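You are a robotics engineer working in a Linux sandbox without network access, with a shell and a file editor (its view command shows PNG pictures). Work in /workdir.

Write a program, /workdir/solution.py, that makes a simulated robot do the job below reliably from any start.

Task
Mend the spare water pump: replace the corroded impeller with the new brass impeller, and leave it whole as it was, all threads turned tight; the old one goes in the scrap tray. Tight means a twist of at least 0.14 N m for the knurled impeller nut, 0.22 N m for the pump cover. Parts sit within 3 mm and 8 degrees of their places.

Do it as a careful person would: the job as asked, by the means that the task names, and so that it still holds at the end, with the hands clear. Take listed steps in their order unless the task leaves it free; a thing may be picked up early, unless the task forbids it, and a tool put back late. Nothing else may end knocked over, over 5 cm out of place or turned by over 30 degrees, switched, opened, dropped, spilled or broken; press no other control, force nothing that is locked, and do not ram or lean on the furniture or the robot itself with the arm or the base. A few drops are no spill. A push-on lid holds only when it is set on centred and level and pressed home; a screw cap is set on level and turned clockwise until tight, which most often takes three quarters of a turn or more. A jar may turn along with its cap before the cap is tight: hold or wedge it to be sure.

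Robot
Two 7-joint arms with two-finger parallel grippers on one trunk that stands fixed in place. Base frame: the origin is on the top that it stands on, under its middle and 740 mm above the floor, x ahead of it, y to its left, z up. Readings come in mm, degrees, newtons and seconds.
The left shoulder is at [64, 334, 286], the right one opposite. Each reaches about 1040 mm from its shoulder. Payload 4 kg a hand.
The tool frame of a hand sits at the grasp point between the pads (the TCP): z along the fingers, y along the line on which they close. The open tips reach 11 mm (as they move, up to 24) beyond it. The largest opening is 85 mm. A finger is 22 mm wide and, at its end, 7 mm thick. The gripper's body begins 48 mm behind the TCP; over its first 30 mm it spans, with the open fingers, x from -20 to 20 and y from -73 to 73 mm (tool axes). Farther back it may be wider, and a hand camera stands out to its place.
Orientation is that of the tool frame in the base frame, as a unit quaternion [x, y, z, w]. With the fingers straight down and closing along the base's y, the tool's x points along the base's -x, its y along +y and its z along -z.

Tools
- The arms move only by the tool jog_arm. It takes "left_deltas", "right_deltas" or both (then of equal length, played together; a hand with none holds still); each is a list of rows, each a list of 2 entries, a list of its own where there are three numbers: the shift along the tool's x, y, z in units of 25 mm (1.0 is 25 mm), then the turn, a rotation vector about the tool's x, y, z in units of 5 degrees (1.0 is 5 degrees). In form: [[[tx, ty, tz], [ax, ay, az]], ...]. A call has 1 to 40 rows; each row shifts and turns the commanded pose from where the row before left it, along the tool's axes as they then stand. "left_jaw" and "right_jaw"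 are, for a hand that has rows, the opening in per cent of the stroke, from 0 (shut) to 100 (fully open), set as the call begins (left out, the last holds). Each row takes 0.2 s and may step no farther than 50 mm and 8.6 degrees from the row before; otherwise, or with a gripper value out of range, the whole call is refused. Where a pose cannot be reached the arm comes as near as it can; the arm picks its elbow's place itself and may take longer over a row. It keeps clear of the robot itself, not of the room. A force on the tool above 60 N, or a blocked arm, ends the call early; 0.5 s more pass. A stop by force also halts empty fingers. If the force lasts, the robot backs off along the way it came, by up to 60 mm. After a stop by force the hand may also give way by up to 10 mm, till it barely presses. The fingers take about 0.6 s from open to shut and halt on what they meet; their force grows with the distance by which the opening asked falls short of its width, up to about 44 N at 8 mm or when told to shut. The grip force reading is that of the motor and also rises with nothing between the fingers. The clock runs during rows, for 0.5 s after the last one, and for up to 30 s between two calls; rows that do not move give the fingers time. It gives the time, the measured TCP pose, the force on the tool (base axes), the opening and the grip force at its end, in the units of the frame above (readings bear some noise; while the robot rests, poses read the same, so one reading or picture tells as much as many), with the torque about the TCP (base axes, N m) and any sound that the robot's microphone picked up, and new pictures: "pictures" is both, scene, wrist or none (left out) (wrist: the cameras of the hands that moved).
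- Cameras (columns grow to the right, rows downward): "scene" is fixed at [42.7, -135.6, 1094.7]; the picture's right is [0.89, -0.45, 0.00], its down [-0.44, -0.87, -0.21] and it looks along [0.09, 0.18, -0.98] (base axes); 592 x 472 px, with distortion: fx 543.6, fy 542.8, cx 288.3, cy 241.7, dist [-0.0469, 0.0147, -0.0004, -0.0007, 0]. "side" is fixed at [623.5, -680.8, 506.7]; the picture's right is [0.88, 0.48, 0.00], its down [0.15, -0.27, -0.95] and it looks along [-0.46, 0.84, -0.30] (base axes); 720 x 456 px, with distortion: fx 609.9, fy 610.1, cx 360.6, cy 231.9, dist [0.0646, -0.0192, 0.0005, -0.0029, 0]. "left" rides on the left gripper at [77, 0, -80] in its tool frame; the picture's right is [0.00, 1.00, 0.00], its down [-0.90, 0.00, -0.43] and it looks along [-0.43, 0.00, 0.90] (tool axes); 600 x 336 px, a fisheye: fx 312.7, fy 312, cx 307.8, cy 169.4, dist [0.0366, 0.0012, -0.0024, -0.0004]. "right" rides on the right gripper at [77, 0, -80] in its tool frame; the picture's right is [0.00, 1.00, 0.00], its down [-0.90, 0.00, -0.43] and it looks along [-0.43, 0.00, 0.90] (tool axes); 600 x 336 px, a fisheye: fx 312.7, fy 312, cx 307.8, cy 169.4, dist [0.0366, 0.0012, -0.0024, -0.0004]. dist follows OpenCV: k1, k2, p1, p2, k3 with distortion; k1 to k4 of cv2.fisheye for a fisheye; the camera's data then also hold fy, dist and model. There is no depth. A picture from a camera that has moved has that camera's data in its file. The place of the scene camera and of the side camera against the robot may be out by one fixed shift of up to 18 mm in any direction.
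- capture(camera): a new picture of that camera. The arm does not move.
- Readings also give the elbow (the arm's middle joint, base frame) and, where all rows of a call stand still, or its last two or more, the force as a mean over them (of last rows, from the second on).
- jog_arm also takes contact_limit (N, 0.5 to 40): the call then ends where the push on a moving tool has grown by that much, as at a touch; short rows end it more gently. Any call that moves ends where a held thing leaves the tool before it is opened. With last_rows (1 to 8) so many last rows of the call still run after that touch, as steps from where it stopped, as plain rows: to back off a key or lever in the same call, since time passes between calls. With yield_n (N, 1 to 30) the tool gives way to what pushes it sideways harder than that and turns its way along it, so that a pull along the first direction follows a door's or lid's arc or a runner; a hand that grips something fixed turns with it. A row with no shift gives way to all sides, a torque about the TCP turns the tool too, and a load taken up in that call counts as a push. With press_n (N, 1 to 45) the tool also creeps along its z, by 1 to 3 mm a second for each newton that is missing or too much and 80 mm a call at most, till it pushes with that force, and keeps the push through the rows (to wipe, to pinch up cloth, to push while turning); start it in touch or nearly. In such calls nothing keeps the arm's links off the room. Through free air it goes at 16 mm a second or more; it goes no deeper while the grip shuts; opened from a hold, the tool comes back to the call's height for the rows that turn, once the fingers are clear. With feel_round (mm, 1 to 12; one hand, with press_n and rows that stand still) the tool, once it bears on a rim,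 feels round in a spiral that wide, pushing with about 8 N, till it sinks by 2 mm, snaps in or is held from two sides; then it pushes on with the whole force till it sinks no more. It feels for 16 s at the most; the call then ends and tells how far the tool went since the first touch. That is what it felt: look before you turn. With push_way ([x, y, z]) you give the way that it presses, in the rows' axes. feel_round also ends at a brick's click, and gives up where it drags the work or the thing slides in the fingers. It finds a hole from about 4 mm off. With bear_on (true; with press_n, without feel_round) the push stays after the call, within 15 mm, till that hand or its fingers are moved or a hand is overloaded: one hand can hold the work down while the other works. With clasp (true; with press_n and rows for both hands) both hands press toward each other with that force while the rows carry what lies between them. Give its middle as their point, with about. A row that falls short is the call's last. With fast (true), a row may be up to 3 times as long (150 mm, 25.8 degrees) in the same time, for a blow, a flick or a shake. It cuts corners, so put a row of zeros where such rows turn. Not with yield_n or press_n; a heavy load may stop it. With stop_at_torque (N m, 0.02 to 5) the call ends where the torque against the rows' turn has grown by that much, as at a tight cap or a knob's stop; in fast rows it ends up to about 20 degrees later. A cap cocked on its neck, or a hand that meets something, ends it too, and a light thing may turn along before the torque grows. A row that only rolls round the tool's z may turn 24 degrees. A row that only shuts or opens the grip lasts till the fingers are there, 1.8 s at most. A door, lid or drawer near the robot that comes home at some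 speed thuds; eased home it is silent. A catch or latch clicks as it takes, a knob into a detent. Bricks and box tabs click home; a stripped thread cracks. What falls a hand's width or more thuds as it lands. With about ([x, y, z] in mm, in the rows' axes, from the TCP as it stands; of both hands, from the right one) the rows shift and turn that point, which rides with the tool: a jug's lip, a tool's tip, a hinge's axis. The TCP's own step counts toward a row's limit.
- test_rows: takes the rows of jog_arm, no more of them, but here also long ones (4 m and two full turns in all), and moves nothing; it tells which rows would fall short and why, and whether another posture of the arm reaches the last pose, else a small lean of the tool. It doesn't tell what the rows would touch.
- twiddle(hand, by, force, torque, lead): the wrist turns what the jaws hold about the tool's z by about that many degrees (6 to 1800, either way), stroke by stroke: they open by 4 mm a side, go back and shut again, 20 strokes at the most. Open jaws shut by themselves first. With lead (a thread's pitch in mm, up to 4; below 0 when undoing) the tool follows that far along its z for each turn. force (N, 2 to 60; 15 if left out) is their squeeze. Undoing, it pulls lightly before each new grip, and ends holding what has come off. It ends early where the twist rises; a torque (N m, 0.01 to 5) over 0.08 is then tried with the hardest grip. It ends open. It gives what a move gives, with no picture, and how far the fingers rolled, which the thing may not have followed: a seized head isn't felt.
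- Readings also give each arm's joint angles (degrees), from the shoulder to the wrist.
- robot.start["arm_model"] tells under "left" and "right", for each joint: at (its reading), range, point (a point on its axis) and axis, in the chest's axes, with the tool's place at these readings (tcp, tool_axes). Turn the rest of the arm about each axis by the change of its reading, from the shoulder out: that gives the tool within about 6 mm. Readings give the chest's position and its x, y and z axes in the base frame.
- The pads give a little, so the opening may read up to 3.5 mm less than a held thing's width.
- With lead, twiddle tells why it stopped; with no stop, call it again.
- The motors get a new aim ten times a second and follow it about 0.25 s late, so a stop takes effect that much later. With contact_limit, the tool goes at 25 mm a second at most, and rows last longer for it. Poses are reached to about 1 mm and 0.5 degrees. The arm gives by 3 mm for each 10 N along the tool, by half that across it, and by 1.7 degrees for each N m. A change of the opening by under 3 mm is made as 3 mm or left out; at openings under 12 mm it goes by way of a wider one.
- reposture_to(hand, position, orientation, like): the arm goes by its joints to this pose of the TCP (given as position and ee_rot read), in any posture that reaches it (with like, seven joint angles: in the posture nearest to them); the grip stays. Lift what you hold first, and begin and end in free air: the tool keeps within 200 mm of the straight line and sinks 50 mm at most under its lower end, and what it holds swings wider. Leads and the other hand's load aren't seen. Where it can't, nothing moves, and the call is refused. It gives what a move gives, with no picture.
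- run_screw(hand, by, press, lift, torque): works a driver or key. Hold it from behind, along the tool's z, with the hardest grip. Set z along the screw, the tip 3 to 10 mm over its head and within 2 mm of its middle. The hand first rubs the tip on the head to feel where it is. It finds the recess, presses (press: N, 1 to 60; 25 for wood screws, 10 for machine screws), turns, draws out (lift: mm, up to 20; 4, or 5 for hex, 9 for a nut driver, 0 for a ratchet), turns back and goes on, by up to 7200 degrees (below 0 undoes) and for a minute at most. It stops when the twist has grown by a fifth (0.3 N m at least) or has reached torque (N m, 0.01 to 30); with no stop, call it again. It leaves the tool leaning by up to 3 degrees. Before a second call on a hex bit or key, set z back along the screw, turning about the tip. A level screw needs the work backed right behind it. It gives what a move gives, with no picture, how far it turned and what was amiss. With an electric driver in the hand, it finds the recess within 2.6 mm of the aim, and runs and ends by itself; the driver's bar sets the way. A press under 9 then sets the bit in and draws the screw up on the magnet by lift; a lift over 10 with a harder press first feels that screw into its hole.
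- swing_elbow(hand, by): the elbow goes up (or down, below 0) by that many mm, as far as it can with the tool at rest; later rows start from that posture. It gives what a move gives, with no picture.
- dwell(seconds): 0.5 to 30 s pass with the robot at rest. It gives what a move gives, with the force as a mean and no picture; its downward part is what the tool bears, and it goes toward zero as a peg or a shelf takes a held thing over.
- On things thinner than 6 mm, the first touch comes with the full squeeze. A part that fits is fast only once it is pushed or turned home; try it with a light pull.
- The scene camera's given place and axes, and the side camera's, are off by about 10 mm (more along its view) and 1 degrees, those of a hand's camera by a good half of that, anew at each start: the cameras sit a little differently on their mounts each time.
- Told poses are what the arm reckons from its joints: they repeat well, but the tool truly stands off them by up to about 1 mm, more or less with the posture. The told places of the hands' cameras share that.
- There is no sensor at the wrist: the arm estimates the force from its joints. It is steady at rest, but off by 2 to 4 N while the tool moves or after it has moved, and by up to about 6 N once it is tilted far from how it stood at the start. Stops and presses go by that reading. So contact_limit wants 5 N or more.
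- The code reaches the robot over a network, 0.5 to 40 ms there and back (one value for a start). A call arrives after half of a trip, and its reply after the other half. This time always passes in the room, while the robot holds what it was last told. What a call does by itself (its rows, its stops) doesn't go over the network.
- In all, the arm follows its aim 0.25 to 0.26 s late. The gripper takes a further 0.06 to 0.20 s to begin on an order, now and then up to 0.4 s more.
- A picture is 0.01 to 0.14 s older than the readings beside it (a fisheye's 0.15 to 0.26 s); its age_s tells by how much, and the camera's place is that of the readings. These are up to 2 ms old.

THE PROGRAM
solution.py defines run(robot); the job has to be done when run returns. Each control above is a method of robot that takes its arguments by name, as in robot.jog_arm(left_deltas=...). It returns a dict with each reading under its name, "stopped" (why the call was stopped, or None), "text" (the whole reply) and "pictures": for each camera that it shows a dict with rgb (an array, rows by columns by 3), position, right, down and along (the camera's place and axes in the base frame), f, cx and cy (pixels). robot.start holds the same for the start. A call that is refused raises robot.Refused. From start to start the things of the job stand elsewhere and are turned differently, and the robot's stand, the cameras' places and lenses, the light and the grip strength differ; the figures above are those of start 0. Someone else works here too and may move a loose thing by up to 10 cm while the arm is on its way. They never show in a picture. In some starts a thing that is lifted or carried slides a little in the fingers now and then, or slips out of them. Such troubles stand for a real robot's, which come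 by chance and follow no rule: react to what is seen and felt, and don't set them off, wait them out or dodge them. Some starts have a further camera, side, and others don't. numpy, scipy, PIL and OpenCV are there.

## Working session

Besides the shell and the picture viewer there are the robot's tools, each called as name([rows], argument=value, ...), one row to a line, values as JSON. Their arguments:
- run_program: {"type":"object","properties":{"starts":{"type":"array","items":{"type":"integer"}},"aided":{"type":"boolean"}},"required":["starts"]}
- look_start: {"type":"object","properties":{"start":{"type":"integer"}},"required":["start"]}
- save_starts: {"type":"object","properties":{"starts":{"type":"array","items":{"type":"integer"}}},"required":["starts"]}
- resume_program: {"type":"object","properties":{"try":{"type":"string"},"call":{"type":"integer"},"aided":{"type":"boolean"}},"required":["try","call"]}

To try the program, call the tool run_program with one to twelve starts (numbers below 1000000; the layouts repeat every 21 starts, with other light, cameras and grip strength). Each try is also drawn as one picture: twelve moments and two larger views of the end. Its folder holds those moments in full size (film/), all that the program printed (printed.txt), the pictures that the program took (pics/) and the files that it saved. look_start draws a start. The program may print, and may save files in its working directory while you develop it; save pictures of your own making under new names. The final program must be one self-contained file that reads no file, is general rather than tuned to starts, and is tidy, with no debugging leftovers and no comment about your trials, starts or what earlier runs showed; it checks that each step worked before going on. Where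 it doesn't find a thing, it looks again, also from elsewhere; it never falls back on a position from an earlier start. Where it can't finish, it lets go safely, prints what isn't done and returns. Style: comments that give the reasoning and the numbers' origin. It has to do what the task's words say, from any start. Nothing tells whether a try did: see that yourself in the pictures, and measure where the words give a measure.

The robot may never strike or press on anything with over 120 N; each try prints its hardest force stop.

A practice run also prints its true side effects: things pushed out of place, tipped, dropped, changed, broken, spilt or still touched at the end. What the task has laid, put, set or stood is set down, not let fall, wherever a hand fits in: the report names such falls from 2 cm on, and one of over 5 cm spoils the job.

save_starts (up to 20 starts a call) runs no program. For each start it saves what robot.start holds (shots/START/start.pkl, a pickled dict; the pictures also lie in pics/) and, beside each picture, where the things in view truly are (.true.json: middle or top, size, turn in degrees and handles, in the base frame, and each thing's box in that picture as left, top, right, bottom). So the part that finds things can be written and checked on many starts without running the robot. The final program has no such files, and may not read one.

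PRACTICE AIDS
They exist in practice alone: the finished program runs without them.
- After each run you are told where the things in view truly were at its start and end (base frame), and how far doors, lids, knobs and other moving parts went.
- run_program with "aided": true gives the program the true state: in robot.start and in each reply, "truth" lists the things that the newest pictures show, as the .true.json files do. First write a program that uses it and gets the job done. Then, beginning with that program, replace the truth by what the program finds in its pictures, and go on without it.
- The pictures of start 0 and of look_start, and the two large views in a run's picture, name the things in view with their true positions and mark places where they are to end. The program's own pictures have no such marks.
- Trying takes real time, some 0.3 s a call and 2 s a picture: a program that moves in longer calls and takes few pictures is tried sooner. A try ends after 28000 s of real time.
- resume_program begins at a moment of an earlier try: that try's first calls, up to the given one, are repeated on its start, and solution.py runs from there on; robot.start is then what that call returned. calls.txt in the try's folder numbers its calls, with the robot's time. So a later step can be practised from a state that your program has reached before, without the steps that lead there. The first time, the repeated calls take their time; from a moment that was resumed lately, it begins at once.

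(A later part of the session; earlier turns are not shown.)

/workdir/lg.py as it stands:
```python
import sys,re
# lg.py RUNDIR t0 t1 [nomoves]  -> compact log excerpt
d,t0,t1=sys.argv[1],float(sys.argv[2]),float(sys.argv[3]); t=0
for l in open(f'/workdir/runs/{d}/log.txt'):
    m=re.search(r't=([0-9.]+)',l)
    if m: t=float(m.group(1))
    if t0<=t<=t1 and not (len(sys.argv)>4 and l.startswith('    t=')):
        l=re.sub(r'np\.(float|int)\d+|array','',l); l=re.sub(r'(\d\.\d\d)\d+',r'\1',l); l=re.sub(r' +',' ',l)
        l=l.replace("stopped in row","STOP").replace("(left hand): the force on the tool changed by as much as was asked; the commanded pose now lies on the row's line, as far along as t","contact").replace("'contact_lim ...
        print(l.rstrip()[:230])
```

```bash
cd /workdir && python3 slips.py '057*'; cat slips.py; python3 lg.py 057_start280 505 640 | grep -v "ROUTE.*None\|FIT" | cut -c1-220 | head -130
```

```text
== 057_start278 !! unscrew Slip('the pump cover slipped from the fingers')
    t=163.8 n=1 {'left_jaw': 0} p=[ 149.3 -129.8 193.8] yaw=-188 w=55.6 g=40.3 
    t=167.3 n=10 {} p=[ 149.9 -129.6 193.8] yaw=38 w=55.6 g=40.4 J=[119, 41, 69, 94, -40, 73, -80] E=597.1 
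    t=169.7 n=5 {'contact_limit': 14} p=[ 149.6 -130.2 207.1] yaw=38 w=38.8 g=40.5 stopped in row 5 
== 057_start278 !! lay Slip('the impeller nut slipped from the fingers')
    t=345.1 n=1 {'left_jaw': 0} p=[ 149.8 -130.1 184.2] yaw=-188 w=20.4 g=41.1 
    t=350.2 n=5 {'contact_limit': 14} p=[ 149.6 -129.4 194.6] yaw=38 w=20.4 g=40.8 
    t=351.1 n=2 {'contact_limit': 14} p=[ 150.2 -129.1 200.6] yaw=38 w=20.4 g=41.4 
    t=355.3 n=21 {} p=[ 300. -189.4 196.6] yaw=-98 w=0.0 g=28.7 J=[50, 44, -31, 67, 22, 74, 18] E=589.9 stopped in row 15 heard: thud
== 057_start278 !! lay Slip('the corroded impeller slipped from the fingers')
    t=492.1 n=1 {'left_jaw': 0} p=[ 149.8 -129.1 163.8] yaw=-69 w=22.4 g=40.8 
    t=494.6 n=10 {'contact_limit': 14} p=[ 150. -129.3 210.5] yaw=-69 w=22.4 g=40.2 J=[98, 28, 30, 91, -15, 65, 4] E=656.0 
    t=497.3 n=18 {} p=[139.8 12. 221.9] yaw=-24 w=0.0 g=33.2 J=[116, 10, 47, 115, -9, 58, -40] E=698.9 stopped in row 10 heard: thud
== 057_start278 !! seat Slip('the impeller nut slipped from the fingers')
    t=626.5 n=1 {'left_jaw': 0} p=[ 280.4 -179.1 26.7] yaw=-52 w=22.0 g=40.9 
    t=627.9 n=15 {} p=[ 279. -178.7 115.3] yaw=-52 w=0.0 g=28.4 J=[62, 44, -8, 79, 7, 58, -19] E=592.1 stopped in row 5 
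== 057_start278 !! seat Slip('the pump cover slipped from the fingers')
    t=943.0 n=1 {'left_jaw': 0} p=[ 257.7 -280.3 49.6] yaw=-52 w=55.6 g=40.5 
    t=945.3 n=17 {} p=[ 256.9 -280.1 188.3] yaw=-52 w=0.0 g=33.1 J=[74, 52, 5, 47, -4, 82, -18] E=544.0 stopped in row 7 heard: thud
== 057_start280 !! lay Slip('the impeller nut slipped from the fingers')
    t=319.8 n=1 {'left_jaw': 0} p=[ 150. -130.1 184.1] yaw=-188 w=20.4 g=28.9 
    t=324.8 n=5 {'contact_limit': 14} p=[ 149.4 -130.2 194.1] yaw=38 w=20.4 g=29.0 
    t=325.8 n=2 {'contact_limit': 14} p=[ 150.1 -130.3 200.3] yaw=38 w=20.4 g=28.7 
    t=329.3 n=18 {} p=[ 269.8 -160.4 173.4] yaw=-52 w=0.0 g=22.9 J=[66, 37, -1, 79, 1, 64, -15] E=621.9 stopped in row 13 heard: thud
== 057_start283 !! seat Slip('the impeller nut slipped from the fingers')
    t=453.5 n=1 {'left_jaw': 0} p=[ 290.5 -129. 25.9] yaw=-8 w=20.4 g=43.0 
    t=455.1 n=15 {} p=[ 289.3 -129.5 124.9] yaw=-8 w=0.0 g=31.6 J=[87, 42, 40, 89, -30, 60, -31] E=594.1 stopped in row 6 
== 057_start287 !! seat Slip('the pump cover slipped from the fingers')
    t=680.1 n=1 {'left_jaw': 0} p=[ 259.4 -287.8 48.9] yaw=-52 w=55.3 g=42.6 
    t=681.7 n=18 {} p=[ 259. -288.4 147.2] yaw=-52 w=0.0 g=30.5 J=[64, 57, -22, 48, 19, 78, -29] E=519.9 stopped in row 5 
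== 057_start288 !! lay Slip('the diffuser ring slipped from the fingers')
    t=193.7 n=1 {'left_jaw': 0} p=[ 150.4 -130.2 175.4] yaw=-90 w=40.0 g=37.3 
    t=195.7 n=7 {'contact_limit': 14} p=[ 150.3 -130.3 210. ] yaw=-90 w=40.0 g=36.7 J=[72, 27, -10, 90, 5, 63, 7] E=661.0 
    t=197.1 n=18 {} p=[191.7 -52. 221.6] yaw=-90 w=3.8 g=2.8 J=[63, 18, -10, 101, 4, 60, 16] E=685.1 stopped in row 5 heard: thud
import sys,re,glob
for d in sorted(glob.glob('/workdir/runs/'+sys.argv[1])):
    try: L=open(d+'/log.txt').read().split('\n')
    except Exception: continue
    for i,l in enumerate(L):
        if 'slipped' in l and 'slipped' not in L[i-1]:
            print('==',d.split('/')[-1],l.strip()[:90])
            j=max(k for k in range(i) if "'left_jaw': 0}" in L[k])
            mv=[x for x in L[j:i] if x.startswith('    t=')]
            for x in ([mv[0]]+mv[1:][-3:]): print('  ',re.sub(r' +',' ',re.sub(r"d=\[.*?\]|F=\[.*?\]|Tz=\S+|lean=0|\(left hand\).*measured one",'',x))[:150])
            for x in L[i:i+40]:
                if 'SEE' in x: print('   TRUE',x[x.index(' true'):][:120]); break
 t=506.5 n=14 {cl: 10} p=[ 150.6 -130.1 170.8] d=[ 0.6 -0. 14.3] yaw=-67 F=[-1.9, -1.8, 0.1] Tz=0.28 w=22.4 g=28.5 J=[99, 31, 31, 95, -18, 59, 5] E=644.1 STOP 13 contact
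 t=507.6 n=4 {cl: 10} p=[ 150.6 -130.1 170.7] d=[ 0.6 -0. 14.2] yaw=-67 F=[-2.0, -1.9, -0.5] Tz=0.26 w=22.4 g=28.9 STOP 3 contacth
 t=524.8 n=2 {'press_n': 8, 'feel_round': 4} p=[ 151. -131. 169.3] d=[ 1. -0.9 -1.4] yaw=-67 F=[0.4, -2.5, 4.9] Tz=0.06 w=22.4 g=29.1
 t=529.3 n=20 {'press_n': 6} p=[ 150.1 -130.6 168.4] d=[-0.9 0.4 -0.9] yaw=-68 F=[-0.7, -2.2, 4.9] Tz=-0.14 w=22.0 g=28.9 J=[96, 31, 27, 94, -16, 59, 3] E=644.1
 t=531.1 n=6 p=[ 149.3 -130.3 218.8] d=[-0.8 0.3 50.4] yaw=-68 F=[-2.3, -1.8, -1.3] Tz=0.04 w=22.0 g=28.9
 t=531.8 n=1 p=[ 150.5 -130.4 221.5] d=[ 0.5 -0.3 0. ] yaw=-68 F=[-1.7, -1.2, -0.6] Tz=0.07 w=22.0 g=28.3
 = seat False
>> lay_aside:brass impeller t=532
 ROUTE [ 289.6 -100.7] slant 0 (0, 22.3, 4, (([ 289.6, -100.7, 86.5]), (-112.98), (0.0))) tests {'ok': 1}
 t=535.7 n=15 p=[ 290.6 -101.6 86.8] d=[ 1. -0.9 0.3] yaw=-113 F=[-0.9, -2.0, -1.3] Tz=-0.02 w=22.0 g=28.7 J=[59, 39, -5, 95, 4, 46, 48] E=614.0
 t=538.0 n=9 {cl: 7} p=[ 290.2 -101.4 53.6] d=[ 0.6 -0.7 0.1] yaw=-113 F=[-0.3, -1.8, 1.1] Tz=0.06 w=22.0 g=28.7 J=[59, 42, -4, 97, 5, 41, 47] E=597.8
 t=539.7 n=10 {cl: 7} p=[ 290.1 -101.5 40.3] d=[ 0.5 -0.8 24.8] yaw=-113 F=[0.2, -1.3, 2.8] Tz=0.07 w=22.0 g=28.4 J=[59, 44, -4, 97, 5, 40, 47] E=590.9 STOP 6 contacth
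 t=540.8 n=7 {cl: 7} p=[ 290.2 -101.6 40.3] d=[ 0.6 -0.9 24.8] yaw=-113 F=[0.3, -1.1, 2.6] Tz=0.06 w=22.0 g=28.7 J=[59, 44, -5, 97, 5, 40, 47] E=590.9 STOP 3 contacth
 t=541.8 n=1 {jaw: 42.70} p=[ 290.2 -101.6 40.2] d=[ 0.6 -0.9 -0.1] yaw=-113 F=[0.5, -1.6, 1.7] Tz=0.05 w=36.4 g=0.2
 t=543.3 n=1 p=[ 290.2 -101.6 85.9] d=[ 0.6 -0.9 -0.6] yaw=-113 F=[-1.1, -2.4, -1.1] Tz=-0.11 w=36.4 g=0.2
>>>> spot:brass impeller t=543
 t=544.0 n=1 p=[ 290.2 -101.6 85.9] d=[ 0.6 -0.9 -0.6] yaw=-113 F=[-1.1, -2.5, -1.1] Tz=-0.1 w=36.4 g=0.1
 LOOK 35
 PART True [ 290.2 -102.1] g0 tilt 0 yaw 67 False true (([238., 94., 12.]), 66.0, 0) WRONG cpu 0.3
 t=547.0 n=7 p=[ 150.7 -129.9 220.9] d=[ 0.7 0.2 -0.6] yaw=-113 F=[-1.7, -3.3, 0.4] Tz=-0.03 w=36.4 g=0.1 J=[73, 26, -9, 89, 4, 65, 30] E=663.0
 LAY (([ 289.6, -100.7]), 0, 0) True tests {'ok': 2}
 = refit False
> refit:brass impeller t=547
>> pick:brass impeller t=547
 ROUTE [ 290.2 -102.1] slant 0 (0, 22.3, 4, (([ 290.2, -102.1, 86.5]), (-23.05), 0)) tests {'ok': 1}
 t=547.9 n=1 {jaw: 42.70} p=[ 150.8 -129.9 220.8] d=[ 0.8 0.2 -0.7] yaw=-113 F=[-1.7, -3.3, 0.3] Tz=-0.04 w=36.4 g=0.0
 t=551.7 n=11 p=[ 290.5 -103. 87.2] d=[ 0.3 -0.9 0.7] yaw=-23 F=[-1.0, -0.8, -0.3] Tz=0.09 w=36.4 g=0.0 J=[92, 47, 51, 97, -43, 57, -2] E=569.1
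>>> spot:brass impeller t=552
 t=552.4 n=1 p=[ 290.6 -103. 87.1] d=[ 0.4 -0.9 0.6] yaw=-23 F=[-1.0, -0.8, -0.3] Tz=0.09 w=36.4 g=0.0
 LOOK 36
 PART True [ 290.9 -101.9] g0 tilt 0 yaw 67 False true (([238., 94., 12.]), 66.0, 0) WRONG cpu 0.3
 t=553.5 n=1 p=[ 292.1 -102.2 86.8] d=[ 1.2 -0.3 0.3] yaw=-23 F=[-1.0, -1.3, -0.1] Tz=0.1 w=36.4 g=0.0
 t=556.6 n=13 {cl: 7} p=[ 291.4 -102.6 35.6] d=[ 0.5 -0.7 0.1] yaw=-23 F=[-0.4, -2.1, 0.5] Tz=0.03 w=36.4 g=0.0 J=[90, 52, 48, 98, -48, 52, 1] E=541.9
 t=557.6 n=1 {jaw: 0} p=[ 291.4 -102.6 36.7] d=[ 0.5 -0.7 1.2] yaw=-23 F=[-0.5, -1.6, 0.7] Tz=-0.01 w=22.4 g=28.8
>> seat:brass impeller t=558
 t=561.1 n=15 p=[ 149.4 -128.7 222.1] d=[-0.6 1.4 0.6] yaw=-23 F=[-1.3, -1.0, -1.9] Tz=0.04 w=22.4 g=28.6 J=[116, 35, 61, 91, -32, 73, -26] E=626.0
 t=563.9 n=1 p=[ 149.8 -129.1 221.8] d=[-0.2 1. 0.3] yaw=-23 F=[-0.8, -1.6, -2.4] Tz=0.1 w=22.4 g=28.7
 t=565.7 n=6 p=[ 149.6 -129.9 211.6] d=[-0.4 0.2 0.1] yaw=-67 F=[-1.1, -1.6, 0.9] Tz=-0.05 w=22.4 g=28.8
 t=569.3 n=14 {cl: 10} p=[ 150.7 -131.3 164.8] d=[ 0.7 -1.2 8.3] yaw=-67 F=[-1.6, -2.5, 1.7] Tz=0.17 w=22.4 g=28.7 J=[85, 30, 9, 95, -5, 56, -7] E=651.0 STOP 14 contact
 t=570.6 n=3 {cl: 10} p=[ 150.6 -131.2 164.8] d=[ 0.6 -1.1 8.3] yaw=-67 F=[-1.7, -5.1, 0.6] Tz=0.2 w=22.4 g=28.9 STOP 3 contacth
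 t=572.5 n=1 {jaw: 42.70} p=[ 149.9 -129. 164.7] d=[-0.1 1.1 -0.1] yaw=-67 F=[-1.2, -2.7, -0.6] Tz=0.2 w=36.4 g=0.0
 = seat True
 t=573.2 n=1 {jaw: 42.70} p=[ 150. -129.2 163.7] d=[-0. 0.9 -1.1] yaw=-67 F=[-1.3, -2.8, -0.9] Tz=0.21 w=36.4 g=0.1
 t=574.3 n=2 p=[ 149.9 -128.8 239.9] d=[-0.1 1.3 -0.1] yaw=-67 F=[-2.8, -1.6, -0.1] Tz=0.0 w=36.4 g=0.0
 = refit True
> refit:impeller nut t=574
>> pick:impeller nut t=574
 ROUTE [ 300.7 -170. ] slant 0 (0, 20.5, 4, (([ 300.7, -170. , 62.5]), (-97.5), 0)) tests {'ok': 1}
 t=575.6 n=1 {jaw: 40.58} p=[ 150. -128.9 239.7] d=[-0. 1.2 -0.3] yaw=-67 F=[-2.8, -1.6, 0.0] Tz=-0.01 w=33.6 g=0.1
 t=578.3 n=11 p=[ 300.2 -170.2 62.1] d=[-0.5 -0.2 -0.4] yaw=-98 F=[-1.5, -0.9, -0.6] Tz=-0.06 w=33.6 g=0.1 J=[58, 48, -11, 81, 11, 51, 25] E=567.2
>>> spot:impeller nut t=578
 t=579.1 n=1 p=[ 300.1 -170. 62.5] d=[-0.6 -0. 0. ] yaw=-98 F=[-1.5, -0.9, -1.0] Tz=-0.05 w=33.6 g=0.1
 LOOK 37
 PART True [ 299.9 -173.3] g0 tilt 0 yaw 38 False true (([ 300., -172., 7.]), 3.0, 180) cpu 0.9
 t=580.8 n=1 p=[ 300.2 -173.5 62.2] d=[ 0.3 -0.2 -0.3] yaw=-98 F=[-1.1, -1.1, -0.6] Tz=0.01 w=33.6 g=0.1
 t=583.1 n=9 {cl: 7} p=[ 300.2 -173.7 26.5] d=[ 0.3 -0.4 0. ] yaw=-98 F=[-0.2, -2.2, -1.0] Tz=0.09 w=33.6 g=0.0 J=[58, 52, -11, 82, 12, 48, 24] E=547.0
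 t=584.1 n=1 {jaw: 0} p=[ 300.3 -173.6 26.5] d=[ 0.4 -0.3 0. ] yaw=-98 F=[-0.1, -2.0, -0.8] Tz=0.08 w=21.6 g=29.0
>> seat:impeller nut t=584
 t=587.8 n=16 p=[ 149.2 -129.4 212.1] d=[-0.8 0.7 -0.4] yaw=-98 F=[-0.4, -2.2, 1.3] Tz=0.02 w=21.6 g=28.9 J=[69, 27, -15, 90, 8, 64, 12] E=660.0
 t=588.5 n=1 p=[ 149.5 -129.5 212.2] d=[-0.5 0.6 -0.3] yaw=-98 F=[-0.3, -2.3, 1.2] Tz=0.01 w=21.6 g=28.2
 t=589.3 n=1 p=[ 150.1 -129.2 201.7] d=[ 0.1 0.9 -0.8] yaw=-98 F=[-0.6, -2.7, 0.0] Tz=0.02 w=21.6 g=28.8
 t=591.1 n=7 {cl: 10} p=[ 150. -129.6 189.5] d=[-0. 0.5 11.5] yaw=-98 F=[-1.6, -1.8, 1.5] Tz=-0.03 w=21.6 g=29.1 J=[69, 29, -15, 92, 8, 60, 11] E=655.0 STOP 6 contacth
 t=592.2 n=3 {cl: 10} p=[ 149.9 -129.6 189.4] d=[-0.1 0.5 11.4] yaw=-98 F=[-1.6, -1.6, 1.3] Tz=-0.02 w=21.6 g=28.8 STOP 3 contacth
 t=596.0 n=2 {'press_n': 8, 'feel_round': 4} p=[ 149.5 -131. 178.2] d=[ -0.5 -0.9 -11.2] yaw=-98 F=[-2.2, -2.6, 1.0] Tz=0.06 w=21.6 g=29.1 STOP 2 (left hand): it sank and bears again, or is held from two sides; the comma
 t=597.5 n=5 p=[ 149.3 -130.8 212.6] d=[-0.2 0.2 34.4] yaw=-98 F=[-1.5, -1.1, -1.6] Tz=0.09 w=21.6 g=28.7
 t=598.2 n=1 p=[ 151. -129.9 212.5] d=[1. 0.2 0. ] yaw=-98 F=[-1.3, -1.2, -1.3] Tz=0.08 w=21.6 g=29.4
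 = seat False
>> lay_aside:impeller nut t=598
 LAY (([ 269.6, -100.7]), 0, 38) False tests
 LAY (([ 269.6, -160.7]), 0, 38) False tests
 LAY (([ 289.6, -130.7]), 0, 38) False tests
 LAY (([ 299.6, -180.7]), 0, 38) False tests {'ok': 1}
 LAY (([299.6, -80.7]), 0, 38) False tests
 LAY (([239.6, 69.3]), 0, 38) False tests {'ok': 1, 'joint': 4}
 LAY (([ 29.6, -160.7]), 0, 38) False tests {'arm': 1, 'body': 3}
 LAY (([279.6, 69.3]), 0, 38) False tests {'joint': 3}
 LAY (([229.6, 109.3]), 0, 38) False tests {'joint': 2}
 LAY (([ -10.4, -170.7]), 0, 38) False tests {'arm': 1, 'joint': 1, 'body': 2}
 LAY (([269.6, 109.3]), 0, 38) False tests {'joint': 2}
 LAY (([-100.4, -220.7]), 0, 38) False tests {'arm': 4, 'ok': 1, 'joint': 1, 'body': 5}
 LAY (([ -40.4, -190.7]), 0, 38) False tests {'arm': 2, 'body': 3}
 LAY (([249.6, 139.3]), 0, 38) False tests {'joint': 2}
 LAY (([199.6, 159.3]), 0, 38) False tests {'ok': 4, 'joint': 6}
 LAY (([299.6, 129.3]), 0, 38) False tests {'joint': 2}
 LAY (([119.6, 169.3]), 0, 38) False tests {'ok': 3, 'joint': 4, 'body': 4}
 LAY (([ 299.6, -340.7]), 0, 38) False tests
 LAY (([309.6, 89.3]), 0, 38) False tests {'joint': 3}
 LAY (([-120.4, -250.7]), 0, 38) False tests {'arm': 3, 'ok': 1, 'body': 3}
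 LAY (([309.6, 49.3]), 0, 38) False tests {'joint': 5}
 LAY (([159.6, 169.3]), 0, 38) False tests {'ok': 4, 'joint': 5, 'body': 4}
 ROUTE [279.6 159.3] slant -142 (-142, 20.5, 4, (([292.2, 189.3, 56.4]), (-112.70), (-38.0))) tests {'ok': 1}
 t=608.2 n=19 p=[267.2 127.4 55.9] d=[ 0.8 -0.4 -0.1] yaw=-113 lean=38 F=[1.3, 0.9, -2.5] Tz=0.27 w=21.6 g=28.9 J=[61, 44, -13, 115, 38, 60, 9] E=588.0
 t=610.1 n=7 {cl: 7} p=[275.1 148.2 46.7] d=[ 0.1 -0. 1. ] yaw=-113 lean=38 F=[0.1, 0.7, -0.3] Tz=0.21 w=21.6 g=28.9 J=[60, 45, -12, 118, 40, 56, 8] E=586.0
 t=612.2 n=10 {cl: 7} p=[275.4 148.5 25.8] d=[ 0.4 0.3 18.1] yaw=-113 lean=38 F=[-0.6, -0.3, -0.1] Tz=0.16 w=21.1 g=29.5 J=[61, 48, -10, 118, 41, 53, 7] E=571.1 STOP 8 contacth
 t=613.2 n=5 {cl: 7} p=[275.4 148.3 25.7] d=[ 0.4 0.1 18. ] yaw=-113 lean=38 F=[0.0, -0.6, 0.0] Tz=0.18 w=21.1 g=29.1 STOP 2 contacth
 t=614.4 n=1 {jaw: 40.58} p=[275.4 148.3 25.6] d=[ 0.4 0.1 -0.1] yaw=-113 lean=38 F=[-0.1, -0.4, -0.5] Tz=0.18 w=34.4 g=0.1
 t=615.1 n=1 p=[266.7 127.5 56. ] d=[ 0.3 -0.3 -0. ] yaw=-113 lean=38 F=[-0.7, -0.7, -3.4] Tz=0.15 w=34.4 g=0.0
>>>> spot:impeller nut t=615
 t=615.8 n=1 p=[266.8 127.8 55.6] d=[ 0.4 0. -0.4] yaw=-113 lean=38 F=[-0.7, -0.7, -3.3] Tz=0.16 w=34.4 g=0.0
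 LOOK 38
 PART True [284.7 163.9] g0 tilt 180 yaw 22 False true (([281., 161., 12.]), -12.0, 144) WRONG cpu 1.0
 t=619.2 n=9 p=[ 150.2 -131.2 212.8] d=[ 0.2 -1.1 0.3] yaw=-113 F=[-0.2, -0.6, 1.7] Tz=0.0 w=34.4 g=0.0 J=[62, 29, -26, 89, 14, 65, 22] E=654.1
 LAY (([279.6, 159.3]), 0, 38) True tests {'ok': 2, 'joint': 1}
 = refit False
> refit:impeller nut t=619
>> pick:impeller nut t=619
 ROUTE [284.7 163.9] slant 142 (-142, 20.5, 4, (([297.2, 193.9, 56.4]), (-112.70), -38)) tests {'ok': 1}
 t=620.0 n=1 {jaw: 40.58} p=[ 150.2 -130.6 212.4] d=[ 0.2 -0.5 -0.1] yaw=-113 F=[-0.5, -0.3, 1.3] Tz=0.01 w=34.4 g=0.1
 t=624.3 n=15 p=[297.9 193.6 56.5] d=[ 0.7 -0.3 0.1] yaw=-113 lean=-38 F=[-1.9, -1.9, -0.6] Tz=-0.05 w=34.4 g=0.1 J=[-33, 46, -36, 131, -19, 28, 134] E=580.0
>>> spot:impeller nut t=624
 t=625.0 n=1 p=[298.2 193.8 56.7] d=[ 1. -0.1 0.3] yaw=-113 lean=-38 F=[-1.9, -1.9, -0.5] Tz=-0.06 w=34.4 g=0.1
 LOOK 39
 PART True [285.4 166.2] g0 tilt 180 yaw 22 False true (([281., 161., 12.]), -12.0, 144) WRONG cpu 0.9
 t=626.7 n=1 p=[298.5 196.2 56.8] d=[0.5 0. 0.4] yaw=-113 lean=-38 F=[-1.5, -1.4, -0.6] Tz=-0.06 w=34.4 g=0.1
 t=629.0 n=9 {cl: 7} p=[289.1 175.5 28.2] d=[-0.3 -0.2 0.2] yaw=-113 lean=-38 F=[-2.0, -0.7, 1.8] Tz=0.03 w=34.4 g=0.0 J=[-30, 52, -36, 133, -20, 19, 134] E=548.2
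 t=630.0 n=1 {jaw: 0} p=[290.1 175.3 28.3] d=[ 0.7 -0.4 0.3] yaw=-113 lean=-38 F=[-2.1, -1.2, 1.1] Tz=0.05 w=22.0 g=28.6
>> lay_aside:impeller nut t=630
 LAY (([289.6, 159.3]), 0, 38) False tests {'joint': 2}
 LAY (([259.6, 139.3]), 0, 38) False tests {'joint': 2}
 LAY (([289.6, 119.3]), 0, 38) False tests {'joint': 4}
 LAY (([229.6, 159.3]), 0, 38) False tests {'ok': 1, 'joint': 3}
 LAY (([259.6, 99.3]), 0, 38) False tests {'joint': 2}
 LAY (([229.6, 119.3]), 0, 38) False tests {'joint': 2}
 LAY (([199.6, 179.3]), 0, 38) False tests {'ok': 5, 'joint': 7, 'body': 1}
 LAY (([289.6, 79.3]), 0, 38) False tests {'joint': 4}
 LAY (([239.6, 69.3]), 0, 38) False tests {'ok': 1, 'joint': 4}
 LAY (([159.6, 179.3]), 0, 38) False tests {'ok': 4, 'joint': 5, 'body': 4}
 LAY (([119.6, 179.3]), 0, 38) False tests {'ok': 3, 'joint': 3, 'body': 6}
 LAY (([309.6, 49.3]), 0, 38) False tests {'joint': 5}
 LAY (([ 79.6, 189.3]), 0, 38) False tests {'ok': 2, 'joint': 2, 'body': 6}
```

```bash
cd /workdir && ls && wc -l src/*.py && cat build.sh
```

```text
__pycache__
build.sh
cal.py
cal2.py
col.py
data.py
dev.py
drops.py
e1.py
e2.py
e3.py
e4.py
e5.py
e6.py
ed.py
ev.py
lg.py
mont.py
ov.py
pics
runs
shots
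show.py
slips.py
solution.py
src
src2
src_030
src_032
src_038
src_039
src_040
src_042
src_043
src_046
src_057
start0
t1.py
t10.py
t11.py
t12.py
t13.out
t13.py
t14.py
t15.out
t15.py
t16.py
t17.py
t18.py
t19.py
t2.py
t20.py
t21.py
t22.py
t23.py
t24.py
t25.py
t26.py
t27.out
t27.py
t28.out
t28.py
t29.py
t3.py
t30.py
t31.py
t32.py
t33.py
t34.py
t35.py
t35a.py
t36.py
t37.py
t38.py
t39.py
t4.py
t40.py
t41.py
t42.py
t43.py
t44.py
t45.py
t46.py
t47.py
t48.py
t49.py
t5.py
t50.py
t51.py
t52.py
t6.py
t7.py
t8.py
t9.py
v
x_042.py
x_drop.py
x_fault.py
x_find.py
x_gym.py
x_head.py
x_map.py
x_post.py
x_r1.py
x_r2.py
x_r3.py
x_r4.py
x_r5.py
x_resume.py
  325 src/arm.py
   65 src/arm0.py
  197 src/head.py
  100 src/hook.py
  783 src/job.py
   30 src/look.py
   18 src/reach.py
  334 src/see.py
 1852 total
#!/bin/sh
# build.sh [dev [extra.py]] -> solution.py
cd /workdir
cat src/head.py src/see.py src/arm.py src/job.py > solution.py
[ "$1" = dev ] && cat src/hook.py >> solution.py
[ -n "$2" ] && cat "$2" >> solution.py
python3 -c "import ast;ast.parse(open('solution.py').read())" && wc -l solution.py
```

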